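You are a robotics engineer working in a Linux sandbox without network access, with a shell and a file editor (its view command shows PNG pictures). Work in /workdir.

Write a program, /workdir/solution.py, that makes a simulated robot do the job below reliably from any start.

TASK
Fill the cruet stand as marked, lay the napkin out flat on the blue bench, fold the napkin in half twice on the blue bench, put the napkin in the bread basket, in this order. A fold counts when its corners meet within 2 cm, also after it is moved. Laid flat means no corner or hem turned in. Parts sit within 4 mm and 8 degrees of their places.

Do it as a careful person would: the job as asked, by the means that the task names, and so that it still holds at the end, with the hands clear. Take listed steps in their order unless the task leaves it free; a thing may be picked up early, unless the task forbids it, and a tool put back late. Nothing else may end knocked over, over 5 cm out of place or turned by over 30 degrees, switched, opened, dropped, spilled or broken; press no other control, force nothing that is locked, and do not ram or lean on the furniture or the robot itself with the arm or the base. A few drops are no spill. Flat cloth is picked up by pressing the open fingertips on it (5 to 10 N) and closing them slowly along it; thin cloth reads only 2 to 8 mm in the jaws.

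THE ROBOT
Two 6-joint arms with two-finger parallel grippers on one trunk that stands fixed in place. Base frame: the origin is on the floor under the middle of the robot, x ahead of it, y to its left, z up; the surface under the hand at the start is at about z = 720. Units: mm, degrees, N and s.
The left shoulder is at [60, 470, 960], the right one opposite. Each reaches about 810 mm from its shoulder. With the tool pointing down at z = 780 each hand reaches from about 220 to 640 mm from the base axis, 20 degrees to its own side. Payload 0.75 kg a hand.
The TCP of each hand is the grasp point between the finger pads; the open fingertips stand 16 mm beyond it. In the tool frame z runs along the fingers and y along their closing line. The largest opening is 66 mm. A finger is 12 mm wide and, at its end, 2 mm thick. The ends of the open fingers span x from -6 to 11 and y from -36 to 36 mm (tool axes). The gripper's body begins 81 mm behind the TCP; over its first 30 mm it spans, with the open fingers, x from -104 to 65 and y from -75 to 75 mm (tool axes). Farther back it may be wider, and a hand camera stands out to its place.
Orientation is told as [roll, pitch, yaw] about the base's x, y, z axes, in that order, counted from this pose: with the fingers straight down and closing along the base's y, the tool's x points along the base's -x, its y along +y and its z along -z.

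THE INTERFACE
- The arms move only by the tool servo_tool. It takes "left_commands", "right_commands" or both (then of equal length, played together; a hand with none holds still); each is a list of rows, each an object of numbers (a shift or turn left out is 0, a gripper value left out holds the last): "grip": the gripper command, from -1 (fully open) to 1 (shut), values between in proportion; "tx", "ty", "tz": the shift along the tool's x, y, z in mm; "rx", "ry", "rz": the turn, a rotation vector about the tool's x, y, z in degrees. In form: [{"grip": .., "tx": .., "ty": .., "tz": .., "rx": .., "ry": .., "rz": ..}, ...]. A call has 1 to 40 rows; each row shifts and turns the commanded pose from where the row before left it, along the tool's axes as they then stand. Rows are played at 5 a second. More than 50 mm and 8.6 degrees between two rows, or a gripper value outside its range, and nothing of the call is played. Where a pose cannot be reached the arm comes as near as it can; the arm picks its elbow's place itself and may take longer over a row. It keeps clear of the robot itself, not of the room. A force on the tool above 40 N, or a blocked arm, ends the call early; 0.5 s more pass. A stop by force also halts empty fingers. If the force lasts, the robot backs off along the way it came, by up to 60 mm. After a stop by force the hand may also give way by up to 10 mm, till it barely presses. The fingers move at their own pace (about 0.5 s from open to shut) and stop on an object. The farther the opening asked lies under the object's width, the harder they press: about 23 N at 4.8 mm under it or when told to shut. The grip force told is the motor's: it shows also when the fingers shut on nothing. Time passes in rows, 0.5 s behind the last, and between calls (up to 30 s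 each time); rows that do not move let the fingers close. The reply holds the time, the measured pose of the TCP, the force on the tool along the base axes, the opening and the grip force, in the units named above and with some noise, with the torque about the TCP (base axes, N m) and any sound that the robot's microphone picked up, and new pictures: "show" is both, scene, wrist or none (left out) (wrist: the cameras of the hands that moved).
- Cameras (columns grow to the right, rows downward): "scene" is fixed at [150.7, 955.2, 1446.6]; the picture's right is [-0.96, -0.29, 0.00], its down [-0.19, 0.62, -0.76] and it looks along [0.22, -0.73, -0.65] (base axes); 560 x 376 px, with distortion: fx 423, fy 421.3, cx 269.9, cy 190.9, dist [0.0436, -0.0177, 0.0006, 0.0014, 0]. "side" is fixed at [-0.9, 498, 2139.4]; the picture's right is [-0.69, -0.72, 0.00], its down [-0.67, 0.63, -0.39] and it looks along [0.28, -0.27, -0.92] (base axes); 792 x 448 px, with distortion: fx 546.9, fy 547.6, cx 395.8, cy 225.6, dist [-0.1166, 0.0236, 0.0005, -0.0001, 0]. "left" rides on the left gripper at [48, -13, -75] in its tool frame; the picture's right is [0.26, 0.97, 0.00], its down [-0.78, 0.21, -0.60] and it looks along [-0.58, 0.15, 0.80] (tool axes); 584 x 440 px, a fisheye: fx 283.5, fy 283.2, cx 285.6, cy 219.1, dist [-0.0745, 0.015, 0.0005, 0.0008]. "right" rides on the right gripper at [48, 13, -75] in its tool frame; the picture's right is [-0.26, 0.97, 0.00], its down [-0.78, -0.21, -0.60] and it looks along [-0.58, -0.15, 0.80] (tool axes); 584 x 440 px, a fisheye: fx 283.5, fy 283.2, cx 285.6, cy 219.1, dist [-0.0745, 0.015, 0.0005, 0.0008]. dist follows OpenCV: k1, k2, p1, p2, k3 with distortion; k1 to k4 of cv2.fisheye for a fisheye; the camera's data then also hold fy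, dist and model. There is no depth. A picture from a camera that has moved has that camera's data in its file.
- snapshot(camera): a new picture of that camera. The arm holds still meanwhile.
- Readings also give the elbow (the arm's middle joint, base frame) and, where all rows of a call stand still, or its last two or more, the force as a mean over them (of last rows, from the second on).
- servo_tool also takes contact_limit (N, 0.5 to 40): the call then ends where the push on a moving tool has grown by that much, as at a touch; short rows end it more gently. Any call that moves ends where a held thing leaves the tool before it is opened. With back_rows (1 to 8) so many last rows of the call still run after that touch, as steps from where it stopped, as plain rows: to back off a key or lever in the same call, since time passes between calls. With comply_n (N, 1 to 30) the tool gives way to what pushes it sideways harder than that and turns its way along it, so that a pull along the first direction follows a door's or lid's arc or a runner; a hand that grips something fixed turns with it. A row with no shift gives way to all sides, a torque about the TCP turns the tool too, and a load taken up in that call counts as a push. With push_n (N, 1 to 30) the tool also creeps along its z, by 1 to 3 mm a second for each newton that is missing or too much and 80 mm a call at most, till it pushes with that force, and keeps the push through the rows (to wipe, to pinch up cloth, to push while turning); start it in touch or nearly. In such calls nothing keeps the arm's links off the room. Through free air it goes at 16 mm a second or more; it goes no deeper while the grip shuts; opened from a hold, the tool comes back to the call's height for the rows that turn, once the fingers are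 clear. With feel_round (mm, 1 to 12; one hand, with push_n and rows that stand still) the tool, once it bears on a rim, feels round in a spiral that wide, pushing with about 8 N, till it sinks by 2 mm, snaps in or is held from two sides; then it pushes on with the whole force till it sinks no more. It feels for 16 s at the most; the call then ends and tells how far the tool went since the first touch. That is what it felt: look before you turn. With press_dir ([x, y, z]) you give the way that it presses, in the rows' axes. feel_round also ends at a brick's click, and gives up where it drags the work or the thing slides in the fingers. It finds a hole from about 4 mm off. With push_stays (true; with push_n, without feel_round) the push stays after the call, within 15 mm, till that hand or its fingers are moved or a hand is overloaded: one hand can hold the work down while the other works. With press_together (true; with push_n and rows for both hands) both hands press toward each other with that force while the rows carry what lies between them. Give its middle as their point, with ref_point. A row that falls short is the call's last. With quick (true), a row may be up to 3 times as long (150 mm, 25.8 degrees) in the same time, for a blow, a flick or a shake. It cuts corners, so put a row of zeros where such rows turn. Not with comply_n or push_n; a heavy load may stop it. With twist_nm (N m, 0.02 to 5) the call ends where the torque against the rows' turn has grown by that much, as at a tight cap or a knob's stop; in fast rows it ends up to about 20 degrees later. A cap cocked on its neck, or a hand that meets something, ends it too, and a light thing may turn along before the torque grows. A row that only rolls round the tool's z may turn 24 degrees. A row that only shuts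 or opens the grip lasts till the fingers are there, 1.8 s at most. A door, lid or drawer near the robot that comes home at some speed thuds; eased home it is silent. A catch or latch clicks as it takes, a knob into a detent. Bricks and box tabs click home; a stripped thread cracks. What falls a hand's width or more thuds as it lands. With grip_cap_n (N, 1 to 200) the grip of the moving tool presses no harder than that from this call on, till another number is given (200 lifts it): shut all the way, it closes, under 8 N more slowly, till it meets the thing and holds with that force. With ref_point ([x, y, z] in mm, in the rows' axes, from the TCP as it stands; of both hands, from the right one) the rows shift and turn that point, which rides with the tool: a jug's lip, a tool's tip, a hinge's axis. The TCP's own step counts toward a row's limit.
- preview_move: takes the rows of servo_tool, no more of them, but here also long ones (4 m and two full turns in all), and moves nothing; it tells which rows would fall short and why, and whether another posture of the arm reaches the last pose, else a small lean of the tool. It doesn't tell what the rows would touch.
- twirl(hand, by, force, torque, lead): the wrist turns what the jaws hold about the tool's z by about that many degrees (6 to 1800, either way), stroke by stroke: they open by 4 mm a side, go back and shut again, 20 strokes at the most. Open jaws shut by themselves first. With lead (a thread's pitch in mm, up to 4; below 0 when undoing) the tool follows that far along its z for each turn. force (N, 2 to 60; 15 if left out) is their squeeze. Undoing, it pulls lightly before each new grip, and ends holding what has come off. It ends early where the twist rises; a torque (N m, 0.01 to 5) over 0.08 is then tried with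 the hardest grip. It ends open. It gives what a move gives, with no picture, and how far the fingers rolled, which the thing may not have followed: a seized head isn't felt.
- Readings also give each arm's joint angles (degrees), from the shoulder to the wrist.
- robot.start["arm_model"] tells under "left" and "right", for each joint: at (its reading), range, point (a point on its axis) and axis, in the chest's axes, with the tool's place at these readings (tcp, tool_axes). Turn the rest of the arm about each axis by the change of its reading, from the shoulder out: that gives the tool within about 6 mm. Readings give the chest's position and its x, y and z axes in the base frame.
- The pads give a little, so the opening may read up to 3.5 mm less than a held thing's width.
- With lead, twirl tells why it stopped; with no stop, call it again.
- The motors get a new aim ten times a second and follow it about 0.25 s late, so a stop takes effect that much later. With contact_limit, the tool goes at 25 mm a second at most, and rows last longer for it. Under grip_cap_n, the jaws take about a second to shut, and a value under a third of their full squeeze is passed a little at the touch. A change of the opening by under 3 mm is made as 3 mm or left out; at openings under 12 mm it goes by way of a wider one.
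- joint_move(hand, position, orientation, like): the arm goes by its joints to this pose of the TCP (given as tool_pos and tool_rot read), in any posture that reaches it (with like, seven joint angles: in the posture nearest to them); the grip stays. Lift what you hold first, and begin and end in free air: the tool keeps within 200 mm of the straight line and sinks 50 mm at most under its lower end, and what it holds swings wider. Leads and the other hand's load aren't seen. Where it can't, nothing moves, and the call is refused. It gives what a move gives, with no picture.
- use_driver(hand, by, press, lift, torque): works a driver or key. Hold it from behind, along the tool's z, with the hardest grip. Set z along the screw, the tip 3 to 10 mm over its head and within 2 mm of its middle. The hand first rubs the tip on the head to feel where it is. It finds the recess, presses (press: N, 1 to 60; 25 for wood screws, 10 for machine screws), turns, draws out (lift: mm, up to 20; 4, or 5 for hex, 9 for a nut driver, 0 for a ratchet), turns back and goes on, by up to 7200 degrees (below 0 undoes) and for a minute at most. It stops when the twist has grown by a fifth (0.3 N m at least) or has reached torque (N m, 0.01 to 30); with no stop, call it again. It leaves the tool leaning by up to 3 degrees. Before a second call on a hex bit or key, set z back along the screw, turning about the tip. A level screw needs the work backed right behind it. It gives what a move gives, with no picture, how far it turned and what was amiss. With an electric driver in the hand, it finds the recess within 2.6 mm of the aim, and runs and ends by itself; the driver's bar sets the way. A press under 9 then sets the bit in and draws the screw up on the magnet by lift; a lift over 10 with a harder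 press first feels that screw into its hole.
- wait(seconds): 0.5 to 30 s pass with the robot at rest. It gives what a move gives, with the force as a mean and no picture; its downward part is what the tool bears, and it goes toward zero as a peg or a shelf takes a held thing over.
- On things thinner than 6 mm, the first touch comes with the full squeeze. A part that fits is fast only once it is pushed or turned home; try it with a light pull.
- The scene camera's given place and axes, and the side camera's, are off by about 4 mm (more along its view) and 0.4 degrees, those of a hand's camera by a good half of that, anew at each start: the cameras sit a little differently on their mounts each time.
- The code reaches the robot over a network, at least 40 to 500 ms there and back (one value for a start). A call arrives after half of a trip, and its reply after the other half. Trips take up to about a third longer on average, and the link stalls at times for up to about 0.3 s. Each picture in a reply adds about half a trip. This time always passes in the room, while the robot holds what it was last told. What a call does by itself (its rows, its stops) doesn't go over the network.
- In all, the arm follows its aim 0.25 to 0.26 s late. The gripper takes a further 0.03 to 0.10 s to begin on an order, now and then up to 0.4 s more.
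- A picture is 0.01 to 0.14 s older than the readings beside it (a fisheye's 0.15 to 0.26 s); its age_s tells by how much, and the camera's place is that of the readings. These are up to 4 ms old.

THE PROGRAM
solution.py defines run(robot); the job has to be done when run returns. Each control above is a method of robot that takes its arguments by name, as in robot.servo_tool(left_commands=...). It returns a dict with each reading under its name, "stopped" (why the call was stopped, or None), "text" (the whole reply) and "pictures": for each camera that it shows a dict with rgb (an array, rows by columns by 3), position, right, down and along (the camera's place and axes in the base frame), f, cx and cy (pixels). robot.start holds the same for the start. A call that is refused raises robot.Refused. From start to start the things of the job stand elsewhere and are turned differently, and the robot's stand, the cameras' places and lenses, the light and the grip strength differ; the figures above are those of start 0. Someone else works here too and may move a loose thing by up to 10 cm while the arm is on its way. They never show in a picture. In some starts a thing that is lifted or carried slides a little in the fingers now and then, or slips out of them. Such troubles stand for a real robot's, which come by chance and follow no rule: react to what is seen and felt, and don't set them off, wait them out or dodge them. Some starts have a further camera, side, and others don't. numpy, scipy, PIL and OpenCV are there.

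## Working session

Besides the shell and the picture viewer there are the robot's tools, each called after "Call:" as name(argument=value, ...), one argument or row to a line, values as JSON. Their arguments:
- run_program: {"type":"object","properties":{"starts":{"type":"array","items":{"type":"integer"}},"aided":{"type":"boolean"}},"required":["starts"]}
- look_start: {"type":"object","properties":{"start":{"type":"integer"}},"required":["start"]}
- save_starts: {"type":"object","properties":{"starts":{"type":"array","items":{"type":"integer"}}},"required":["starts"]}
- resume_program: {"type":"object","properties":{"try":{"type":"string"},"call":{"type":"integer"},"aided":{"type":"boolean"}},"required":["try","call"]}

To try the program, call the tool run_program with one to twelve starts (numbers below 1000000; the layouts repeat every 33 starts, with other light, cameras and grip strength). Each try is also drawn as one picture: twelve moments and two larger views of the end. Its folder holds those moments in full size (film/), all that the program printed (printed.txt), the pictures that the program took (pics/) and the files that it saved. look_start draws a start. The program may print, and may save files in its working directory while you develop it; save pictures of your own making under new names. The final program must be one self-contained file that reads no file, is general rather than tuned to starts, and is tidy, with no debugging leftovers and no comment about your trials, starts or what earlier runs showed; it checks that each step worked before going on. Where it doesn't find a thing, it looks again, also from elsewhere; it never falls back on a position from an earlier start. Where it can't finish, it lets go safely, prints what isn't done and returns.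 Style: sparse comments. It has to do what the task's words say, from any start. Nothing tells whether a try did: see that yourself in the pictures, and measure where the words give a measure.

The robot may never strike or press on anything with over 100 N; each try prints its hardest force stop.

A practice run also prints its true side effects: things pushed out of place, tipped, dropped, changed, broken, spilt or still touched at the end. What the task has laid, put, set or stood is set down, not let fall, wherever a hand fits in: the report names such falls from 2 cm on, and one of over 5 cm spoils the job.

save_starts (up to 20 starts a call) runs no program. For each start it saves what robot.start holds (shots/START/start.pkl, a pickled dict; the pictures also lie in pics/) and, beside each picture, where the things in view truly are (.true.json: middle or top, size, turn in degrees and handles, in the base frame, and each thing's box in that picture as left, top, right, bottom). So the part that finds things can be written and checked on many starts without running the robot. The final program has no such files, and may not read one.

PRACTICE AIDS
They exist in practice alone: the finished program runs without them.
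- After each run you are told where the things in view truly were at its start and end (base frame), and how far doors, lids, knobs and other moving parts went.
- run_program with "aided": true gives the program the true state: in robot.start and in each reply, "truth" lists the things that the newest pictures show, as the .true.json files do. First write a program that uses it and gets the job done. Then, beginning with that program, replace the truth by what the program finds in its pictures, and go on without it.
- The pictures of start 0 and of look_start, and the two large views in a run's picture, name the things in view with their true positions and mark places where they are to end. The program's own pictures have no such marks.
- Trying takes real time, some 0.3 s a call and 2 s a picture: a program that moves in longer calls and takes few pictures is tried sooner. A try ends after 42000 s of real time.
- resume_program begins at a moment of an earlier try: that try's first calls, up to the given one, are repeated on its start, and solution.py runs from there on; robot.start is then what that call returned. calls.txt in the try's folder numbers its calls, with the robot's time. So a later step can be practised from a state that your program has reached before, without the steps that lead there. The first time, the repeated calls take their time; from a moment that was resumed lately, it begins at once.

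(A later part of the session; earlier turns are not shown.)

```bash
cd /workdir; cat dev/parts/10_base.py; cat dev/devkit.py
```

```text
"""Fills the cruet stand, spreads the napkin, folds it twice and lays it in the bread basket."""
import contextlib
import functools
import itertools
import re

import cv2
import numpy as np
from scipy import ndimage
from scipy.optimize import least_squares
from scipy.spatial import cKDTree
from scipy.spatial.transform import Rotation

BENCH_Z = 720.0
UP = np.array([0.0, 0.0, 1.0])
SOFTNESS = np.array([0.33, 0.2, 0.15, 0.4, 0.4, 0.4])  # degrees a newton metre
TOOL_DOWN = np.diag([-1.0, 1.0, -1.0])


class Unfinished(Exception):
    """The job cannot be carried on."""


class Mishap(Exception):
    """A move went wrong; the step can be begun again."""


# ---------------------------------------------------------------- geometry

def turn(vector):
    return Rotation.from_rotvec(np.radians(vector)).as_matrix()


def turn_of(matrix):
    return np.degrees(Rotation.from_matrix(matrix).as_rotvec())


def about_z(angle):
    c, s = np.cos(np.radians(angle)), np.sin(np.radians(angle))
    return np.array([[c, -s, 0], [s, c, 0], [0, 0, 1.0]])


def about_y(angle):
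    c, s = np.cos(np.radians(angle)), np.sin(np.radians(angle))
    return np.array([[c, 0, s], [0, 1.0, 0], [-s, 0, c]])


def tool_axes(angles):
    roll, pitch, yaw = angles
    c, s = np.cos(np.radians(roll)), np.sin(np.radians(roll))
    return about_z(yaw) @ about_y(pitch) @ np.array([[1.0, 0, 0], [0, c, -s], [0, s, c]]) @ TOOL_DOWN


def tool_angles(axes):
    return Rotation.from_matrix(axes @ TOOL_DOWN).as_euler("xyz", degrees=True)


def wrap(angle):
    return (angle + 180) % 360 - 180


def norm(vector):
    return np.linalg.norm(vector, axis=-1)


def unit(vector):
    vector = np.asarray(vector, float)
    return vector / (norm(vector)[..., None] + 1e-12)


def heading(vector):
    return np.degrees(np.arctan2(vector[1], vector[0]))


def toward(angle):
    return np.array([np.cos(np.radians(angle)), np.sin(np.radians(angle))])


def at_height(points, z):
    points = np.asarray(points, float)[..., :2]
    return np.concatenate([points, np.full(points.shape[:-1] + (1,), z)], -1)


def raised(pose, height):
    return np.asarray(pose, float) + [0, 0, height, 0, 0, 0]


# ---------------------------------------------------------------- cameras

class View:
    """A picture with its camera's pose; a hand's picture follows that arm's calibration."""

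    def __init__(self, picture, arm=None):
        self.rgb = np.asarray(picture["rgb"])
        self.focal = np.array([picture["f"], picture.get("fy", picture["f"])], float)
        self.middle = np.array([picture["cx"], picture["cy"]], float)
        self.dist = np.array(picture.get("dist", np.zeros(5)), float)
        self.fisheye = picture.get("model") == "fisheye"
        axes = np.array([picture["right"], picture["down"], picture["along"]], float).T
        self.told = np.array(picture["position"], float), Rotation.from_matrix(axes).as_matrix()
        self.arm = arm
        self.position, self.axes = self.told
        if arm:
            self.joints, self.width = arm.joints.copy(), arm.width
            self.told_tool = arm.forward(self.joints)
            self.update()

    def pose_with(self, errors):
        p0, r0 = self.told_tool
        p1, r1 = self.arm.frame(self.joints, errors)
        return (p1 + r1 @ (r0.T @ (self.told[0] - p0) + errors[6:9]),
                r1 @ turn(errors[9:12]) @ r0.T @ self.told[1])

    def update(self):
        if self.arm:
            self.position, self.axes = self.pose_with(self.arm.errors)
            self.tool = self.arm.frame(self.joints)
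        return self

    def project(self, points, pose=None):
        position, axes = pose or (self.position, self.axes)
        local = (np.asarray(points, float) - position) @ axes
        xy, z, k = local[..., :2], local[..., 2:], self.dist
        if self.fisheye:
            radius = norm(xy)[..., None] + 1e-9
            angle = np.minimum(np.arctan2(radius, z), 1.6)
            s = angle ** 2
            flat = xy / radius * angle * (1 + s * (k[0] + s * (k[1] + s * (k[2] + s * k[3]))))
        else:
            xy = np.clip(xy / np.maximum(z, 1), -1.6, 1.6)
            s = np.sum(xy ** 2, -1, keepdims=True)
            flat = (xy * (1 + s * (k[0] + s * (k[1] + s * k[4])))
                    + 2 * xy.prod(-1, keepdims=True) * k[[2, 3]] + (s + 2 * xy ** 2) * k[[3, 2]])
        return flat * self.focal + self.middle

    def rays(self, pixels):
        flat = (np.asarray(pixels, float) - self.middle) / self.focal
        k, seen = self.dist, norm(flat)[..., None] + 1e-9
        true = seen
        for _ in range(8):
            s = true ** 2
            true = seen / (1 + s * (k[0] + s * (k[1] + (s * (k[2] + s * k[3]) if self.fisheye else 0))))
        angle = true if self.fisheye else np.arctan(true)
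        return np.concatenate([flat / seen * np.sin(angle), np.cos(angle)], -1) @ self.axes.T

    def on_plane(self, pixels, z):
        rays = self.rays(pixels)
        return self.position + rays * ((z - self.position[2]) / np.minimum(rays[..., 2:], -1e-3))


def sample(image, pixels, border=0):
    grid = np.asarray(pixels, np.float32)
    shape = grid.shape[:-1]
    count = int(np.prod(shape))
    flat = np.zeros((-(-count // 1024) * 1024, 2), np.float32)
    flat[:count] = grid.reshape(-1, 2)
    values = cv2.remap(image, flat.reshape(-1, 1024, 2), None, cv2.INTER_LINEAR, borderValue=(border,) * 4)
    return values.reshape((-1,) + image.shape[2:])[:count].reshape(shape + image.shape[2:])


def disc(radius):
    return cv2.getStructuringElement(cv2.MORPH_ELLIPSE, (2 * int(radius) + 1,) * 2)


class Grid:
    """A level raster: rows run along x, columns along y."""

    def __init__(self, low, high, step):
        self.low, self.step = np.array(low, float), step
        self.shape = tuple(np.ceil((np.array(high) - self.low) / step).astype(int))
        self.points = self.point(np.stack(np.indices(self.shape), -1))

    def point(self, cell):
        return self.low + np.asarray(cell) * self.step

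    def cell(self, point):
        return (np.asarray(point)[..., :2] - self.low) / self.step

    def read(self, image, points, border=0):
        return sample(image, self.cell(points)[..., ::-1], border)


# ---------------------------------------------------------------- arms

class Arm:
    """Poses are true ones, as [x, y, z, roll, pitch, yaw] with the yaw not wrapped."""

    def __init__(self, start, name):
        self.name, self.side = name, 1 if name == "left" else -1
        model, used = start["arm_model"][name], [0, 1, 3, 4, 5, 6]
        points = np.array(model["point"])[used] + start["chest position"]
        self.shoulder = points[1]
        self.upper, self.fore = norm(points[2] - points[1]), norm(points[4] - points[2])
        self.hand = norm(np.array(model["tcp"]) + start["chest position"] - points[4])
        self.crank = np.degrees(np.arccos(self.fore / self.upper))
        self.limits = np.array(model["range"])[used]
        self.errors = np.zeros(15)  # joint zeros, the camera's shift and turn on its mount, the shoulder's shift
        self.grip = -1.0
        self.read(start)
        self.command = self.joints - self.lag(self.joints)[0]
        self.goal = self.pose()

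    def read(self, reply):
        self.force = np.array(reply[self.name + "_force"], float)
        self.width = reply[self.name + "_grip_width"]
        told = np.array(reply[self.name + "_joint angles"], float)[[0, 1, 3, 4, 5, 6]]
        fine = self.inverse(np.array(reply[self.name + "_tool_pos"]),
                            tool_axes(reply[self.name + "_tool_rot"]), told)[0]
        self.joints = fine if np.abs(fine - told).max() < 0.5 else told

    def forward(self, q):
        base = about_z(-self.side * q[0])
        fore = base @ about_y(q[1] + q[2])
        axes = fore @ about_z(-self.side * q[3]) @ about_y(q[4]) @ about_z(-self.side * q[5])
        elbow = self.shoulder + self.upper * (base @ about_y(q[1] + self.crank))[:, 2]
        return elbow + self.fore * fore[:, 2] + self.hand * axes[:, 2], axes

    def inverse(self, position, axes, near):
        """Joint angles for a pose, and how many degrees the elbow is from being stretched."""
        wrist = position - self.hand * axes[:, 2] - self.shoulder
        span, azimuth = norm(wrist), heading(wrist)
        cosine = (span ** 2 - self.upper ** 2 - self.fore ** 2) / (2 * self.upper * self.fore)
        bend = np.arccos(np.clip(cosine, -1, 1))
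        lift = np.degrees(np.arctan2(norm(wrist[:2]), wrist[2])
                          - np.arctan2(self.fore * np.sin(bend), self.upper + self.fore * np.cos(bend)))
        bend = np.degrees(bend)
        rest = (about_z(azimuth) @ about_y(lift + bend)).T @ axes
        first, last = heading(rest[:, 2]), heading([-rest[2, 0], rest[2, 1]])
        middle = np.degrees(np.arccos(np.clip(rest[2, 2], -1, 1)))
        options = np.array([[-self.side * azimuth, lift - self.crank, bend + self.crank,
                             -self.side * (first + flip), middle * (1 - flip / 90), -self.side * (last + flip)]
                            for flip in (0, 180)])
        options = near + wrap(options - near)
        q = options[np.argmin(np.abs(options - near)[:, 3:].sum(1))]
        return q, bend - 10 if cosine < 1 else -10 - 100 * (cosine - 1)

    def posture(self, pose, most_twist=100):
        """The usual joint angles for a pose, with the wrist bent downward and its roll told by the yaw."""
        roll = self.side * (pose[5] - heading(pose[:2] - self.shoulder[:2]))
        q, spare = self.solve(pose, np.array([0, 0, 90, 0, 80, roll]))
        if wrap(q[4]) < 0 or abs(q[3]) > 60:
            twist = wrap(q[3] + 180 * (wrap(q[4]) < 0))
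            q, spare = self.solve(pose, np.array([0, 0, 90, twist, 60, roll - twist]))
        return q, min(spare, q[4] - 12, most_twist - abs(q[3]))

    def frame(self, joints=None, errors=None):
        errors = self.errors if errors is None else errors
        position, axes = self.forward((self.joints if joints is None else joints) + errors[:6])
        return position + errors[12:], axes

    def solve(self, pose, near):
        """The readings at which the tool truly has this pose, and how many degrees the joints have to spare."""
        q, spare = self.inverse(pose[:3] - self.errors[12:], tool_axes(pose[3:]), near + self.errors[:6])
        # a stretched elbow may come back bent the wrong way
        q = q - self.errors[:6] + max(0, self.crank + 12 - q[2]) * np.array([0, -0.5, 1, 0, -0.5, 0])
        return q, min(spare, (q - self.limits[:, 0]).min(), (self.limits[:, 1] - q).min(), q[2] - self.crank - 10)

    def pose(self, joints=None):
        joints = self.joints if joints is None else joints
        position, axes = self.frame(joints)
        angles = tool_angles(axes)
        expected = self.side * (joints[5] - joints[0])
        angles[2] = expected + wrap(angles[2] - expected)
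        return np.r_[position, angles]

    def lag(self, q):
        """How far the soft joints sag from their command, and how far friction lets them trail it."""
        sines = np.sin(np.radians([q[1] + self.crank, q[1] + q[2], q[1] + q[2] + q[4]]))
        elbow = 3.0 * sines[1] + 0.65 * sines[2]
        shoulder = 5.4 * sines[0] + elbow
        return (np.array([0, 0.2 * shoulder, 0.12 * elbow, 0, 0, 0]),
                np.array([0.18, 0.5 + 0.11 * abs(shoulder), 0.45, 0.15, 0.25, 0.18]))

    def give(self, force):
        """How far a force on the fingers shifts and turns the tool."""
        here, axes = self.frame()
        slopes = np.array([self.frame(self.joints + step)[0] - here for step in np.eye(6)])
        there, bent = self.frame(self.joints + SOFTNESS * (slopes @ force) * 0.0573)
        return np.r_[there - here, wrap(tool_angles(bent) - tool_angles(axes))]

    def drag(self):
        """Where each joint stands in its friction band: 1 when it is being drawn upward, -1 downward."""
        sag, friction = self.lag(self.joints)
        return (self.command + sag - self.joints) / friction

    def assume(self, drag):
        sag, friction = self.lag(self.joints)
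        self.command = self.joints - sag + drag * friction

    def rows(self, poses, grips):
        """Servo rows that lead through the poses; with each, its joint command and how the joints then move."""
        q, drag = self.joints, np.clip(self.drag(), -1, 1)
        position, axes = self.forward(self.command)
        rows, states, run = [], [], np.zeros(6)
        for pose, grip in zip(poses, grips):
            step = self.solve(pose, q)[0] - q
            q, drag = q + step, np.clip(drag + step / 0.06, -1, 1)
            run = np.where(run * step > 0, run, 0) + step
            sag, friction = self.lag(q)
            aim, aim_axes = self.forward(q - sag + drag * friction)
            shift, twist = axes.T @ (aim - position), turn_of(axes.T @ aim_axes)
            shift, twist = shift * min(1, 49.5 / (norm(shift) + 1e-9)), twist * min(1, 8.5 / (norm(twist) + 1e-9))
            position, axes = position + axes @ shift, axes @ turn(twist)
            rows.append(dict(zip(("tx", "ty", "tz", "rx", "ry", "rz", "grip"), map(float, [*shift, *twist, grip]))))
            states.append((self.inverse(position, axes, q)[0], run))
        return rows, states


def grip_for(width):
    return float(np.clip(1 - width / 33.0, -1, 1))


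class Rig:
    def __init__(self, robot):
        self.robot = robot
        self.left, self.right = Arm(robot.start, "left"), Arm(robot.start, "right")
        self.arms = [self.left, self.right]
        self.fixed = [name for name in ("side", "scene") if name in robot.start["pictures"]]
        self.rested = True

    def other(self, arm):
        return self.right if arm is self.left else self.left

    def note(self, reply):
        self.reply, self.rested = reply, False
        for arm in self.arms:
            arm.read(reply)
        return reply["stopped"]

    def play(self, paths, grips=None, pressing=False, **options):
        """Plays equally long lists of poses, one a row; returns why it was stopped, or None."""
        first, count = 0, len(next(iter(paths.values())))
        grips = {arm: np.broadcast_to((grips or {}).get(arm, arm.grip), count) for arm in paths}
        while first < count:
            last = first + int(np.ceil((count - first) / np.ceil((count - first) / 40)))
            commands, states = {}, {}
            for arm, path in paths.items():
                commands[arm.name + "_commands"], states[arm] = arm.rows(path[first:last], grips[arm][first:last])
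            stopped = self.note(self.robot.servo_tool(**commands, **options))
            cut = re.search(r"(?:the arm can:|stopped in) row (\d+)", self.reply["text"])
            if cut:
                last = min(last, first + max(1, int(cut[1])))
            for arm, path in paths.items():
                (arm.command, run), arm.goal = states[arm][last - first - 1], np.array(path[last - 1])
                arm.grip = float(grips[arm][last - 1])
< truncated lines 346-410 >
... for l in g.reply['text'].split('\n') if not l.startswith(('left_','right_','time_s','chest')))[:260]
def watch(g,limit=8):
    play=g.play
    def p(paths,grips=None,pressing=False,**k):
        st=play(paths,grips,pressing,**k)
        for a,path in paths.items():
            e=a.pose()-path[-1]; LOG.append((a.name,len(path),st,pressing or bool(k),e))
            if st: print('STOP',a.name,g.reply['time_s'],st[:90],a.force,e[:3])
            if not st and not k and not pressing and (norm(e[:3])>limit or norm(e[3:])>5): print('OFF',a.name,g.reply['time_s'],path[-1],e,round(a.posture(path[-1])[1]),WHY(g))
        return st
    g.play=p
def strip(g):
    g.robot=None; g.__dict__.pop('play',None); g.__dict__.pop('look',None); g.reply=None
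def keep(g,S,name='state.pkl',**more):
    """state for resume_program"""
    d=dict(g.__dict__); 
    for k in ('robot','play','look','reply'): d.pop(k,None)
    sg=S.calibration.sightings
    for s,_ in sg: s.view.rgb=s.view.rgb[:1,:1]
    save(name,dict(rig=d,cal=S.calibration,**more))
def back(robot,path,cls=None):
    d=pickle.load(open(path if '/' in path[:1] else '/workdir/runs/%s/state.pkl'%path,'rb'))
    g=Rig.__new__(Rig); g.__dict__.update(d['rig']); g.robot=robot
    S=(cls or Survey)(g); S.calibration=d['cal']; g.wait(0.5); watch(g)
    for a in g.arms:
        if not hasattr(a,'command'): a.assume(a.__dict__.pop('drag'))
    return g,S,d
def tru(g):
    """all truth via a fixed camera"""
    out={}
    for c in g.fixed: out.update(T(g.robot.snapshot(camera=c)))
    return out
class Nap:
    def __init__(s,g,S,T0): s.g,s.S,s.T0=g,S,T0
    def __call__(s,tag=None):
        t=T(s.g.robot.snapshot(camera='side' if 'side' in s.g.fixed else 'scene')).get('napkin') or tru(s.g).get('napkin')
        if not t: print(tag,'not in view'); return None
        oc=inside(t['own_corners'],s.S.calibration.stand,s.T0); s.t=t
        if tag: print(tag,oc.round().astype(int).tolist(),t['lies_open'],t['top_z'],{k:v for k,v in t.items() if k not in('box','centre','corners','lies_open','name','own_corners','top_z')} or '')
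        return oc
def setup(robot,path):
    g,S,d=back(robot,path); T0=d['T0']; C=S.calibration
    room=Room(C); b=inside(T0['bread basket']['centre'],C.stand,T0); room.basket=np.r_[b[:2],C.stand[2]-T0['cruet stand']['yaw']]; room.ledge=b[0]+85+262
    return g,S,T0,room,Nap(g,S,T0)
def orth(v,grid,z=722):
    px=v.project(at_height(grid.points,z)); return sample(v.rgb,px), sample(blind(v),px,1)==0
def topview(views,oc=None,low=(190,-130),high=(700,330),step=1.0,z=722):
    """x up, y left; the mean of the views"""
    grid=Grid(low,high,step); acc=0; w=1e-6
    for v in views:
        im,ok=orth(v,grid,z); acc=acc+im*ok[...,None].astype(float); w=w+ok
    im=(acc/w[...,None]).astype(np.uint8)
    f=lambda p:tuple(int(round(k)) for k in (np.array(grid.shape)-1-grid.cell(np.array(p,float)))[::-1])
    im=np.ascontiguousarray(im[::-1,::-1])
    for x in range(200,701,100): cv2.putText(im,str(x),(0,f([x,0])[1]+4),0,.4,(255,255,0),1)
    for y in range(-300,401,100): cv2.putText(im,str(y),(f([0,y])[0]-10,10),0,.4,(255,255,0),1)
    for x in range(200,701,50):
        for y in range(-300,401,50): cv2.circle(im,f([x,y]),1,(255,255,0),-1)
    if oc is not None:
        for k,p in enumerate(oc): cv2.circle(im,f(p),3,(0,255,0),1); cv2.putText(im,str(k),f(p),0,.5,(0,255,0),1)
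    return im
def draw(N,oc=None,low=(190,-150),high=(700,350),marks=(),view=None,plain=False):
    im=topview(N.views if view is None else [N.views[view]],oc,low,high)
    f=lambda p:np.round(np.array([high[1]-1-p[1],high[0]-1-p[0]])).astype(np.int32)
    if plain: return im
    if N.area: cv2.polylines(im,[np.array([f(p) for p in N.outline])],True,(0,0,0),1)
    if N.area:
        for c in N.corners:
            cv2.line(im,tuple(map(int,f(c.tip))),tuple(map(int,f(c.tip+38*toward(c.inward)))),(255,0,255),2)
            cv2.putText(im,'%d/%d'%(100*c.trueness,c.opening),tuple(map(int,f(c.tip-22*toward(c.inward))+[-22,4])),0,.45,(255,255,255),1)
    for p in marks: cv2.drawMarker(im,tuple(map(int,f(p))),(255,0,255),cv2.MARKER_CROSS,12,2)
    return im
def offline(run):
    import glob
    d=pickle.load(open(glob.glob('/workdir/runs/%s*/state.pkl'%run)[0],'rb')); C=d['cal']; T0=d['T0']
    room=Room(C); b=inside(T0['bread basket']['centre'],C.stand,T0); room.basket=np.r_[b[:2],C.stand[2]-T0['cruet stand']['yaw']]; room.ledge=b[0]+85+262
    return room,pickle.load(open(glob.glob('/workdir/runs/%s*/log.pkl'%run)[0],'rb'))
def dry(run):
    import glob
    d=pickle.load(open(glob.glob('/workdir/runs/%s*/state.pkl'%run)[0],'rb')); g=Rig.__new__(Rig); g.__dict__.update(d['rig'])
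    S=Survey(g); S.calibration=C=d['cal']; T0=d['T0']
    room=Room(C); b=inside(T0['bread basket']['centre'],C.stand,T0); room.basket=np.r_[b[:2],C.stand[2]-T0['cruet stand']['yaw']]; room.ledge=b[0]+85+262
    return g,S,room
class Shots:
    """numbered pictures + a log of views with the true corners"""
    def __init__(s,g,H,room,nap): s.g,s.H,s.room,s.nap,s.k,s.log=g,H,room,nap,0,[]; H.debug=s.debug; s.pics=()
    def put(s,im): png('top%02d.png'%s.k,im); s.k+=1
    def debug(s,tag):
        s.nap(tag)
        if tag in s.pics: s.put(s.g.look('scene').rgb)
    def __call__(s,target=None,tag='free'):
        V=s.H.look(np.array([400,s.H.middle] if target is None else target,float)); oc=s.nap(tag); N=Napkin(V,s.room)
        m=s.H.middle; s.put(draw(N,oc,(180,m-230),(660,m+230),view=int(m<0 or 1))); s.log.append(dict(views=V,oc=oc)); save('log.pkl',s.log); return N,oc
def gaps(oc): return {(i,j):(oc[i]-oc[j]).round().astype(int).tolist() for i in range(4) for j in range(i) if norm(oc[i]-oc[j])<80}
def shear(oc):
    a=(oc[0]-oc[1]+oc[3]-oc[2])[:2]; b=(oc[2]-oc[1]+oc[3]-oc[0])[:2]; return round(90-np.degrees(np.arccos(unit(a)@unit(b))),1),round(norm(a)/2),round(norm(b)/2)

class Pics:
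    def __init__(s,limit=60): s.k=0; s.limit=limit
    def put(s,im):
        if s.k<s.limit: png('top%02d.png'%s.k,im)
        s.k+=1
    def held(s,view,c,foot,axis):
        im=view.rgb.copy(); fr=Rotation.align_vectors([axis],[UP])[0].as_matrix()
        for z in (0,c.wall/2):
            for p in view.project((c.radius*circle(36)+z*UP)@fr.T+foot): cv2.circle(im,tuple(np.clip(p,-999,999).round().astype(int).tolist()),1,(255,0,255),-1)
        s.put(im[:380,60:524])
def seated(g):
    Tr={**T(g.robot.snapshot(camera='left')),**tru(g)}; t=Tr.get('cruet stand'); out=[]
    if not t: return 'stand not in view'
    for c in CRUETS:
        if c.name not in Tr: out.append('?'); continue
        e=Tr[c.name]; d=np.array(e['centre'])-on_stand(np.r_[t['centre'][:2],t['yaw']],c.well)
        out.append('%s %.0f z%.0f t%d'%(c.name[:3],norm(d[:2]),e['foot_top_z'][0],e['tilt']))
    return ' | '.join(out)
import contextlib,io
@contextlib.contextmanager
def quiet(name='out.txt'):
    with open(name,'a',buffering=1) as f, contextlib.redirect_stdout(f): yield

class HeldLog:
    def __init__(s,g,S,F): s.g,s.S,s.F,s.log=g,S,F,[]
    def __call__(s,tag,view):
        Tr=T(s.g.robot.snapshot(camera='left')); c=s.F.held
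        if 'cruet stand' in Tr: s.T0=Tr
        e=Tr.get(c.name); v=copy.copy(view); v.__dict__.pop('tones',None); v.arm=copy.copy(view.arm)
        p=inside(e['centre'],s.ref[0],s.ref[1]) if e else None
        if e: print('  TRUE',tag,c.name,view.tool[1].T@(p-view.tool[0]),e['tilt'],e['foot_top_z'])
        s.log.append((tag,c.name,v,s.F.foot,e,p))

import glob,os
class Dev:
    """builds the job's objects, fresh or from the checkpoint that matches robot.start"""
    def __init__(s,robot,old=None):
        s.J=J=Job(robot); s.g=g=J.rig; watch(g); s.S=J.survey; s.room=s.S.room; s.M,s.F,s.H,s.K=J.mover,J.filler,J.hands,J.folder; s.K.debug=s.scooping; s.limit=99
        s.k=0; s.log=[]; s.label='start'; s.ref=None; s.F.debug=lambda *a:None; s.H.debug=s.debug; s.pics=(); s.aided='truth' in robot.start
        t=robot.start['time_s']
        if old:
            d=pickle.load(open('/workdir/runs/%s/state.pkl'%old,'rb')); s.restore(dict(arms=d['rig']['arms'],cal=d['cal'],room=d['room'],ref=(d['room'].stand,d['T0']),shifts=(np.zeros(2),np.zeros(2)),label='filled'))
        elif t>1:
            for f in sorted(glob.glob('/workdir/runs/*/ck_%.1f_*.pkl'%t)):
                d=pickle.load(open(f,'rb'))
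                if np.abs(d['arms'][0].joints-g.left.joints).max()+np.abs(d['arms'][1].joints-g.right.joints).max()<0.5: s.restore(d); break
            else: raise SystemExit('no checkpoint')
    def restore(s,d):
        C=s.S.calibration; C.places=d['cal'].places; C.sightings=d['cal'].sightings
        for a,b in zip(s.g.arms,d['arms']): a.__dict__.update(b.__dict__)
        for sg,_ in C.sightings: sg.view.arm=getattr(s.g,sg.view.arm.name)
        by={c.name:c for c in CRUETS}; r=d['room']
        s.room.ledge,s.room.basket,s.room.loose,s.room.seated=r.ledge,r.basket,{by[c.name]:f for c,f in r.loose.items()},[by[c.name] for c in r.seated]
        s.M.stand_shift,s.M.basket_shift=d['shifts']; s.ref=d['ref']; s.label=d['label']; s.g.wait(0.5)
    def ck(s,label):
        s.g.wait(0.5); s.label=label
        for sg,_ in s.S.calibration.sightings: sg.view.rgb=sg.view.rgb[:1,:1]; sg.view.__dict__.pop('tones',None)
        save('ck_%.1f_%s.pkl'%(s.g.reply['time_s'],label),dict(arms=s.g.arms,cal=s.S.calibration,room=s.room,ref=s.ref,shifts=(s.M.stand_shift,s.M.basket_shift),label=label))
    def mark(s):
        if s.aided: s.ref=(s.room.stand.copy(),tru(s.g))
    def true(s,reply=None):
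        if not s.aided: return None
        t=T(reply or {}).get('napkin')
        for c in s.g.fixed+['left','right']:
            t=t or T(s.g.robot.snapshot(camera=c)).get('napkin')
        s.t=t
        return inside(t['own_corners'],*s.ref) if t else None
    def say(s,tag,reply=None):
        oc=s.true(reply)
        if oc is not None: print('%4d'%s.g.reply['time_s'],tag,(oc-[0,0,720]).round().astype(int).tolist(),s.t['lies_open'],'top',int(s.t['top_z']-720),'shear %.1f %d %d'%shear(oc) if s.t['lies_open']>.8 else 'gaps %s'%[int(norm(oc[i]-oc[j])) for i in range(4) for j in range(i) if norm(oc[i]-oc[j])<100])
        return oc
    def put(s,im,tag=''):
        im=np.ascontiguousarray(im); cv2.putText(im,'%d %s'%(s.k,tag),(40,34),0,.8,(255,255,0),2); png('top%02d.png'%s.k,im); s.k+=1
    def debug(s,tag,N=None,marks=()):
        if N is not None:
            oc=s.say('pic%d %s'%(s.k,tag)); c=np.array([430,0]) if tag[0]=='l' else N.middle.round(); h=260 if tag[0]=='l' else 195 if tag=='fold1' else 130; s.put(cv2.resize(draw(N,oc,c-h,c+h,marks,view=-1,plain=tag[0]!='l'),(520,520)),tag)
            vs=[copy.copy(v) for v in N.views]
            for v in vs: v.__dict__.pop('tones',None); v.arm=copy.copy(v.arm)
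            save('look%02d.pkl'%(s.k-1),dict(views=vs,oc=oc,room=s.room,t=getattr(s,'t',None))); s.ck('%s.%d'%(tag,s.k-1))
            print("   seen %.3f" % (N.area / SIDE ** 2), N.sides.round(), "%.1f" % N.shear if N.area > 0.85 * SIDE ** 2 else "", N.tip_gaps.round(), np.round(N.dents), [int(t[2]) for t in N.tips], N.end_widths().round() if tag=='fold1' else '')
            s.limit-=1
            if s.limit<=0 and tag=='look': raise Unfinished('dev limit')
        elif tag in s.pics:
            s.say(tag); p=tip_of(s.g.right.pose()); p[2]=(p[2]+720)/2
            for c in s.cams:
                v=s.g.look(c); r=int(200*v.focal[0]/norm(p-v.position)); m=np.clip(v.project(p),r,np.array(v.rgb.shape[1::-1])-r).astype(int)
                s.put(cv2.resize(v.rgb[m[1]-r:m[1]+r,m[0]-r:m[0]+r],(520,520),interpolation=cv2.INTER_CUBIC),tag)
        elif tag in s.says: s.say(tag)
    says=(); zooms=False; cams=('scene',)
    def scooping(s,tag,scoops=()):
        for c in scoops if s.zooms else ():
            v=s.g.look(c.arm); w=copy.copy(v); w.arm=copy.copy(v.arm); k=copy.copy(c); k.arm=w.arm; save('scoop%02d.pkl'%s.k,(tag,w,k)); r=130 if tag=='tunnel' else 150; m=np.clip(v.project(c.point(45,0,5)),r,[584-r,440-r]).astype(int); v.rgb=(255*(v.rgb/255.)**0.6).astype(np.uint8)
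            s.put(cv2.resize(np.rot90(v.rgb[m[1]-r:m[1]+r,m[0]-r:m[0]+r],2 if tag=='tunnel' else -c.arm.side),(520,520),interpolation=cv2.INTER_CUBIC),tag)
        s.debug(tag)
def previews(g):
    """tells when the robot's own preview objects to a two-hand call"""
    robot=g.robot
    class R:
        def __getattr__(s,k): return getattr(robot,k)
        def servo_tool(s,**k):
            rows={n:v for n,v in k.items() if n.endswith('_commands')}
            if len(rows)==2:
                t=robot.preview_move(**rows)['text']
                if 'short' in t: print('PREVIEW',len(rows['left_commands']),t[:420].replace('\n',' '))
            t0=g.reply['time_s']; r=robot.servo_tool(**k); x=WHY_(r)
            if x: print('TEXT',r['time_s'],x)
            return r
    g.robot=R()
def WHY_(r): return ' / '.join(l for l in r['text'].split('\n') if not l.startswith(('left_','right_','time_s','chest','left joints allow','right joints allow','truth')))[:300]

def keepview(name,*views,**more):
    vs=[copy.copy(v) for v in views]
    for v in vs: v.__dict__.pop('tones',None); v.arm=copy.copy(v.arm)
    save(name,dict(views=vs,**more))
def whole(robot,limit=24,zooms=True,setup=None):
    import traceback
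    D=Dev(robot); g,S,M,F,H,K,J=D.g,D.S,D.M,D.F,D.H,D.K,D.J; D.zooms=zooms; D.limit=limit
    if setup: setup(D)
    with quiet():
        try:
            if D.label=='start':
                V=S.begin(); D.mark(); keepview('empty.pkl',*V[-5:-4],room=D.room); D.ck('begun')
                try: F.fill(V)
                finally:
                    if D.aided: print('SEATED',seated(g))
                D.ck('filled')
            if D.label=='begun': F.fill([]); print('SEATED',seated(g)); D.ck('filled')
            if D.label=='filled':
                keepview('full.pkl',S.find_stand(),room=D.room); J.clear_bench(); D.mark(); D.ck('room')
            if D.label.startswith('fold'):
                N=H.see(D.label[:5])
                if D.label.startswith('fold1') and K.fold_over(N): N=H.see('fold2')
                if N.is_square() and J.stow(N)[1]: print('DONE',g.reply['time_s']); return
            J.do_napkin(); print('DONE',g.reply['time_s'])
        except Exception: traceback.print_exc(file=sys.stdout)
        finally:
            if D.putback:
                try: J.finish(); print('FINISHED',g.reply['time_s'])
                except Exception: traceback.print_exc(file=sys.stdout)
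Dev.putback=True
import sys
def loadv(f,ref,width=66):
    """a picture of the run's pics folder as a View; ref = any View of that arm"""
    import json
    p=json.load(open(f[:-4]+'.json')); p['rgb']=np.ascontiguousarray(cv2.imread(f)[...,::-1]); v=View(p); a=copy.copy(ref.arm)
    p0,r0=ref.told_tool; R=v.told[1]@(r0.T@ref.told[1]).T; P=v.told[0]-R@r0.T@(ref.told[0]-p0)
    ang=tool_angles(R); e=a.errors; a.errors=e*0; q=a.posture(np.r_[P,ang])[0]; a.errors=e; a.joints=q; a.width=width
    return View(p,a)
```

```bash
cd /workdir; cat runs/132_start34/printed.txt | cut -c1-400 | head -40; ls runs/132_start34; sed -n 344,398p dev/parts/10_base.py; cat dev/zo.py
```

```text
 737 pic0 fold1 [[253, -88, 1], [258, -92, 3], [588, -58, 7], [587, -62, 7]] 0.48 top 24 gaps [6, 4]
   seen 0.481 [334. 156. 338. 156.]  [4. 3. 2. 7.] [6. 4.] [15, 14, 21, 17] [157. 157.]
corner [ 1.  -2.5]
 756 pic1 arched [[270, -93, 1], [273, -96, 3], [583, -60, 6], [582, -64, 7]] 0.46 top 25 gaps [4, 4]
mouth [13.9 -4.5  4.8] 50.8905258571647 3.8709729783715052
[1.5, -0.8, 1.3] [0.5, 0.4, 1.2] [-0.5, -0.5, 1.0] [0.1, 0.6, 0.9] [1.0, -0.2, 1.4] [0.4, -0.4, 0.5] [0.5, 0.3, 0.6] [-0.1, -0.1, 1.1] [0.5, 0.0, 2.3]  770 under [[274, -83, 14], [279, -85, 22], [583, -60, 6], [582, -64, 7]] 0.45 top 25 gaps [9, 4]
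 775 pic2 slid [[261, -86, 13], [262, -81, 26], [583, -60, 6], [582, -64, 7]] 0.47 top 26 gaps [13, 4]
STOP left 779.8 stopped in row 4 (left hand): the force on the tool passed its limit at 40 N (the readings [-1.7  4.9  1.4] [ -6.7 -10.2 -32.9]
Traceback (most recent call last):
  File "solution.py", line 3, in run
    def run(robot): second(robot)
                    ~~~~~~^^^^^^^
  File "/workdir/dev/x_a3.py", line 11, in second
    D=Dev(robot); hooks(D); N=D.H.see('fold1'); ok=D.K.fold_over(N); N=D.H.see('fold2' if ok else 'fold1')
                                                   ~~~~~~~~~~~~~^^^
  File "/workdir/dev/sol.py", line 2754, in fold_over
    if not self.take_end(creased, open_):
           ~~~~~~~~~~~~~^^^^^^^^^^^^^^^^
  File "/workdir/dev/sol.py", line 2722, in take_end
    if self.take_hems(open_):
       ~~~~~~~~~~~~~~^^^^^^^
  File "/workdir/dev/sol.py", line 2663, in take_hems
    rig.travel({other: [raised(other.goal, 20), over(70, 90)]}, 120)
    ~~~~~~~~~~^^^^^^^^^^^^^^^^^^^^^^^^^^^^^^^^^^^^^^^^^^^^^^^^^^^^^^
  File "/workdir/dev/sol.py", line 373, in travel
    raise Mishap("an arm was stopped on its way: " + stopped)
sol.Mishap: an arm was stopped on its way: stopped in row 4 (left hand): the force on the tool passed its limit at 40 N (the readings are from after the stop) (hand on the other arm); the commanded pose is now the measured one
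calls.txt
ck_739.9_fold1.0.pkl
film
film.png
look00.pkl
near01.pkl
near02.pkl
pics
printed.txt
solution.py
top00.png
top01.png
top02.png
                (arm.command, run), arm.goal = states[arm][last - first - 1], np.array(path[last - 1])
                arm.grip = float(grips[arm][last - 1])
                if stopped or cut and norm(arm.pose()[:3] - arm.goal[:3]) > 12:
                    arm.command, arm.goal = arm.joints - arm.lag(arm.joints)[0], arm.pose()
                elif not pressing:
                    known = np.where(np.abs(run) > 1, np.sign(run), 0)
                    arm.assume(np.clip(arm.drag(), np.where(known > 0, 0.8, -1.2), np.where(known < 0, -0.8, 1.2)))
            # bunched cloth that settles in the jaws is told as lost
            if stopped and not ("left the tool" in stopped and all(1 < arm.width < 12 for arm in paths)):
                return stopped
            if any(norm(arm.goal[:3] - path[last - 1][:3]) > 60 for arm, path in paths.items()):
                return "out of reach"
            first = last
        return None

    def move(self, routes, speed=170, grips=None, **options):
        """Moves the arms together along straight lines through their waypoints."""
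        routes = {arm: np.vstack([arm.goal, np.atleast_2d(route)]) for arm, route in routes.items()}
        paths = {arm: [] for arm in routes}
        for leg in range(len(next(iter(routes.values()))) - 1):
            steps = np.array([route[leg + 1] - route[leg] for route in routes.values()])
            count = int(max(norm(steps[:, :3]).max() / (speed / 5), norm(steps[:, 3:]).max() / 7)) + 1
            for (arm, route), step in zip(routes.items(), steps):
                paths[arm] += [route[leg] + step * (k + 1) / count for k in range(count)]
        return self.play(paths, grips, **options)

    def travel(self, routes, speed=170, grips=None):
        stopped = self.move(routes, speed, grips)
        if stopped:
            raise Mishap("an arm was stopped on its way: " + stopped)

    def settle(self, arms, within=1.0, tries=4):
        for _ in range(tries):
            off = [arm for arm in arms if norm(arm.pose()[:3] - arm.goal[:3]) > within]
            if not off:
                break
            self.play({arm: [arm.goal] for arm in off})

    def set_grip(self, grips, rows=2, **options):
        commands = {}
        for arm, grip in grips.items():
            commands[arm.name + "_commands"] = [{"grip": float(g)} for g in np.linspace(arm.grip, grip, rows + 1)[1:]]
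            arm.grip = grip
        return self.note(self.robot.servo_tool(**commands, **options))

    def wait(self, seconds):
        self.note(self.robot.wait(seconds=seconds))
        self.rested = True

    def look(self, camera):
        arm = camera if isinstance(camera, Arm) else None
        if arm and not self.rested:
            self.wait(0.5)
        name = arm.name if arm else camera
        return View(self.robot.snapshot(camera=name)["pictures"][name], arm)
"""zo.py cols size RUN:kL,kR : crops round the fingertips"""
import sys,cv2,numpy as np
cols=int(sys.argv[1]); sz=int(sys.argv[2]); ims=[]
for a in sys.argv[3:]:
    r,ks=a.split(':')
    for k in ks.split(','):
        im=cv2.imread('/workdir/runs/%s/top%02d.png'%(r,int(k.rstrip('LRlr'))))
        if k[-1] in 'LRlr': x=584*(k[-1] in 'Rr'); im=np.ascontiguousarray(np.rot90(im[20:280,x+155:x+415],1 if k[-1] in 'Rl' else -1))
        im=cv2.resize(im,(sz,sz),interpolation=cv2.INTER_CUBIC); cv2.putText(im,k,(5,22),0,.7,(0,255,255),2); ims.append(im)
ims+=[ims[0]*0]*(-len(ims)%cols)
cv2.imwrite('/workdir/dev/o.png',np.vstack([np.hstack(ims[k:k+cols]) for k in range(0,len(ims),cols)]))
```

```bash
cd /workdir; cat dev/parts/30_room.py | sed -n 1,172p; cat dev/x_g.py
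```

```text
# ---------------------------------------------------------------- clearance

TIP = 16.0
TOUCH_Z = BENCH_Z + 3
DECK_EDGE, DECK_TOP = 181.0, 838.0
PEDESTAL_RADIUS, PEDESTAL_TOP = 105.0, 920.0
BASKET_HALF, BASKET_FLOOR, BASKET_RIM = 125.0, BENCH_Z + 6, BENCH_Z + 30


def box_surface(x, y, z, step):
    axes = [np.linspace(a, b, int(abs(b - a) / step) + 2) for a, b in (x, y, z)]
    points = np.stack(np.meshgrid(*axes, indexing="ij"), -1)
    inner = np.zeros(points.shape[:3], bool)
    inner[1:-1, 1:-1, 1:-1] = True
    return points[~inner]


@functools.lru_cache(None)
def hand_shape(side, width):
    """Points on the gripper in the tool frame."""
    parts = [box_surface((-28, 25), (-75, 75), (-97, -72), 14),
             box_surface((25, 65), (-26 * side, 0), (-92, -68), 14),
             box_surface((-117, -40), (-28, 28), (-137, -93), 16),
             box_surface((-40, 25), (-25, 25), (-225, -97), 20)]
    for sign, z in itertools.product((1, -1), np.linspace(-72, TIP, 12)):
        low, high, thick = (np.interp(z, (-72, -50, -25, 0, TIP), values)
                            for values in ((-28, -24, -17, -8, -6), (28, 28, 20, 13, 11), (24, 22, 15, 8, 3)))
        parts.append([[x, sign * (width / 2 + y), z] for x in np.linspace(low, high, 4) for y in (0, thick)])
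    return np.vstack(parts)


def hand_points(arm, pose, width):
    return hand_shape(arm.side, int(width)) @ tool_axes(pose[3:]).T + pose[:3]


def link_points(arm, pose):
    """Points along the middles of the forearm and the upper arm."""
    q = arm.posture(pose)[0] + arm.errors[:6]
    elbow = arm.shoulder + arm.upper * (about_z(-arm.side * q[0]) @ about_y(q[1] + arm.crank))[:, 2]
    wrist = pose[:3] - arm.hand * tool_axes(pose[3:])[:, 2]
    return np.vstack([np.linspace(wrist, elbow, 12), np.linspace(elbow, arm.shoulder, 8)[1:5]])


def outside(*depths):
    """The distance from a solid, given how far a point lies beyond each of its perpendicular bounds."""
    return (np.sqrt(sum(np.maximum(depth, 0) ** 2 for depth in depths))
            + np.minimum(functools.reduce(np.maximum, depths), 0))


def from_post(points, xy, radius, top):
    return outside(norm(points[..., :2] - xy[:2]) - radius, points[..., 2] - top)


def from_block(points, place, half, top):
    local = np.abs((points[..., :2] - place[:2]) @ about_z(place[2])[:2, :2]) - half
    return outside(local[..., 0], local[..., 1], points[..., 2] - top)


def from_deck(points):
    return outside(points[..., 0] - DECK_EDGE, points[..., 2] - DECK_TOP, DECK_TOP - 52 - points[..., 2])


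def from_stand(points, stand):
    local = (points - on_stand(stand, np.r_[HANDLE, 0])) @ about_z(stand[2])
    ring = outside(np.abs(local[..., 0]) - 3, norm(local[..., 1:] - [0, HANDLE_TOP - 21 - STAND_TOP]) - 22)
    return np.minimum.reduce([from_block(points, stand, STAND_HALF, STAND_TOP), ring,
                              from_post(points, on_stand(stand, np.r_[HANDLE, 0]), 4, HANDLE_TOP - 20)])


class Room:
    """What is known to stand on and around the bench."""

    def __init__(self, calibration):
        self.calibration = calibration
        self.ledge, self.basket, self.seated = None, None, []
        self.loose, self.lying = {}, {}  # the feet of the cruets on the bench, and the axes of those that lie

    @property
    def stand(self):
        return self.calibration.stand

    def seat(self, cruet, stand=None):
        return at_height(on_stand(self.stand if stand is None else stand, cruet.well), WELL_FLOOR)

    def feet(self, stand=None):
        return {**self.loose, **{cruet: self.seat(cruet, stand) for cruet in self.seated}}

    def forget(self, cruet):
        self.lying.pop(cruet, None)
        return self.loose.pop(cruet, None)

    def hidden(self, view, margin=6, but=None, stand=None):
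        """Where a picture shows fingers or cruets."""
        mask = blind(view, margin)
        for cruet, foot in self.feet(stand).items():
            for points in cruet.rings(foot, self.lying.get(cruet, UP), 2) if cruet is not but else ():
                points[:, 2] = np.maximum(points[:, 2], STAND_TOP if cruet in self.seated else 0)
                paint_hull(mask, view, points)
        return mask

    def in_basket(self, points, margin=0):
        return from_block(at_height(points, 0), self.basket, BASKET_HALF, 2000).max() < -margin

    @property
    def front(self):
        return max(self.ledge[0] - 540, DECK_EDGE)

    def before_ledge(self, points):
        return self.ledge[0] + self.ledge[1] * points[..., 1] - points[..., 0]

    def gap(self, points, without=()):
        """How far each point is from the nearest thing, the bench's top aside."""
        z, gaps = points[..., 2], [from_deck(points)]
        if self.ledge:
            gaps.append(self.before_ledge(points) - 4 + 0.6 * np.maximum(z - BENCH_Z - 60, 0))
        if self.basket is not None and "basket" not in without:
            gaps.append(np.maximum(from_block(points, self.basket, BASKET_HALF, BASKET_RIM),
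                                   -from_block(points, self.basket, BASKET_HALF - 14, 2000)))
        if "stand" not in without:
            gaps.append(from_stand(points, self.stand))
        for cruet, foot in self.feet().items():
            if cruet not in without:
                axis = self.lying.get(cruet, UP)
                along, apart = (points - foot) @ axis, norm(np.cross(points - foot, axis))
                gaps += [outside(apart - radius, np.maximum(along - top, -along)) for radius, top in cruet.steps]
        return np.minimum.reduce(gaps)

    def clearance(self, arm, pose, width, without=()):
        points = hand_points(arm, pose, width)
        body = points[(points - pose[:3]) @ tool_axes(pose[3:])[:, 2] < -25]
        position, axes = arm.forward(arm.posture(pose)[0])
        told = hand_shape(arm.side, int(width)) @ axes.T + position  # the robot guards itself by its readings
        return min(self.gap(points, without).min(), body[:, 2].min() - BENCH_Z, from_deck(told).min() + 4,
                   from_post(told, arm.shoulder, PEDESTAL_RADIUS, PEDESTAL_TOP).min() - 2,
                   self.gap(link_points(arm, pose), without).min() - 30)


def between_hands(arms, poses, width):
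    clouds = [(hand_points(arm, pose, width), link_points(arm, pose)) for arm, pose in zip(arms, poses)]
    return min(cKDTree(a).query(b)[0].min() - 30 * (i + j) - 4
               for (i, a), (j, b) in itertools.product(enumerate(clouds[0]), enumerate(clouds[1])))


def tip_of(pose):
    return pose[:3] + TIP * tool_axes(pose[3:])[:, 2]


def tipped(tip, axes, yaw):
    """The pose with the fingertips at a point, its yaw near the given one."""
    angles = tool_angles(axes)
    angles[2] = yaw + wrap(angles[2] - yaw)
    return np.r_[tip - TIP * axes[:, 2], angles]


def leaned(arm, pose, spare=14):
    """The pose, leaning outward about the fingertips as far as the reach asks."""
    tip, axes = tip_of(pose), tool_axes(pose[3:])
    hinge = np.cross(unit(np.r_[tip[:2] - arm.shoulder[:2], 0]), UP)
    best = (-999, pose)
    for tilt in range(0, 46 if tip[2] < BENCH_Z + 60 else 76, 3):
        moved = tipped(tip, turn(tilt * hinge) @ axes, pose[5])
        room = arm.posture(moved)[1]
        if room > (spare if tip[2] > BENCH_Z + 120 else 5):
            return moved
        best = max(best, (room - tilt / 10, moved), key=lambda entry: entry[0])
    return best[1]


def leaning(arm, tip, yaw):
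    return leaned(arm, tipped(tip, tool_axes([0, 0, yaw]), yaw))
from x_f import *
def wave(view,start,way,inward,reach=(14,73),z=721):
    t=np.arange(*reach,1.); P=at_height(start+t[:,None,None]*way+np.arange(-10,30,2.)[:,None]*inward,z); px=view.project(P)
    rgb=sample(smooth(view,.5),px); red,warm,_=hues(rgb); ok=(warm>0)&(rgb[...,0]>60)&(sample(blind(view),px,1)==0)
    tt=np.broadcast_to(t[:,None],ok.shape)[ok]; A=np.c_[np.cos(2*np.pi*tt/CHECK),np.sin(2*np.pi*tt/CHECK),np.eye(ok.shape[1])[np.nonzero(ok)[1]]]
    c=np.linalg.lstsq(A,red[ok],rcond=None)[0]; return c[1]+1j*c[0],ok.mean()
def sides(view):
    p,R=view.tool; tip=(p+16*R[:,2])[:2]; way=unit(R[:2,1])*np.sign(R[0,1]); inward=toward(heading(way)+90); inward*=-np.sign(tip[1]*inward[1])
    (a,na),(b,nb)=wave(view,tip,way,inward),wave(view,tip,-way,inward); mm=lambda w:round(float(np.angle(w)/2/np.pi*CHECK),1)
    return 'far %5.1f near %5.1f asym %5.1f (%.2f %.2f)'%(mm(a),mm(-b),mm(-a/b),na,nb)
def trial(robot,beyonds=((0,0),(8,8),(-4,-4),(4,4)),force=7,width=66,finish=True):
    D=Dev(robot); g,S,H=D.g,D.S,D.H; N=H.see(); first=D.true()
    for k,bs in enumerate(beyonds):
        if k: N=H.see()
        flat=D.true(); c=flat.mean(0); ids={(sx,sy):np.argmax((flat-c)[:,:2]@[sx,sy]) for sx in(1,-1) for sy in (1,-1)}
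        points=N.midline(HEM,14); w=toward(heading(points[0]-points[1])-90); points+=np.array(bs)[:,None]*w
        holds,route=H.plan_fold(points,width,H.first_places()); poses={h.arm:h.pose(h.point) for h in holds}; still={a:np.zeros(2) for a in g.arms}
        def tell(tag):
            V=[g.look(a) for a in g.arms]; keepview('near%02d.pkl'%D.k,*V,tag=tag); D.put(np.hstack([v.rgb for v in V]),tag); print(bs,tag,' | '.join(map(sides,V)),[a.width for a in g.arms])
        H.approach(poses,width); g.settle(g.arms,1.5,3); goals=H.touch_down(poses,force); tell('down')
        H.work_jaws(goals,still,0); tell('shut'); P=D.true()
        print('   gathers',[(round((flat[ids[1,s]]-P[ids[1,s]])[:2]@w),round((P[ids[-1,s]]-flat[ids[-1,s]])[:2]@w)) for s in (1,-1)])
        if k<len(beyonds)-1 or not finish: H.work_jaws(goals,still,66); H.lift_off(g.arms)
    if finish:
        H.unload(poses); H.pinch=lambda *a:None; D.says=('start','laid'); H.fold(holds,route); H.see('fold1'); report(D,first)
if __name__=='__main__':
    for k in (1,2):
        for v in pickle.load(open('/workdir/runs/121_start34/near%02d.pkl'%k,'rb'))['views']: print(k,sides(v))
```

```bash
cd /workdir/dev; python3 zo.py 2 600 132_start34:1L,1R,2L,2R
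```

```text
(no output)
```

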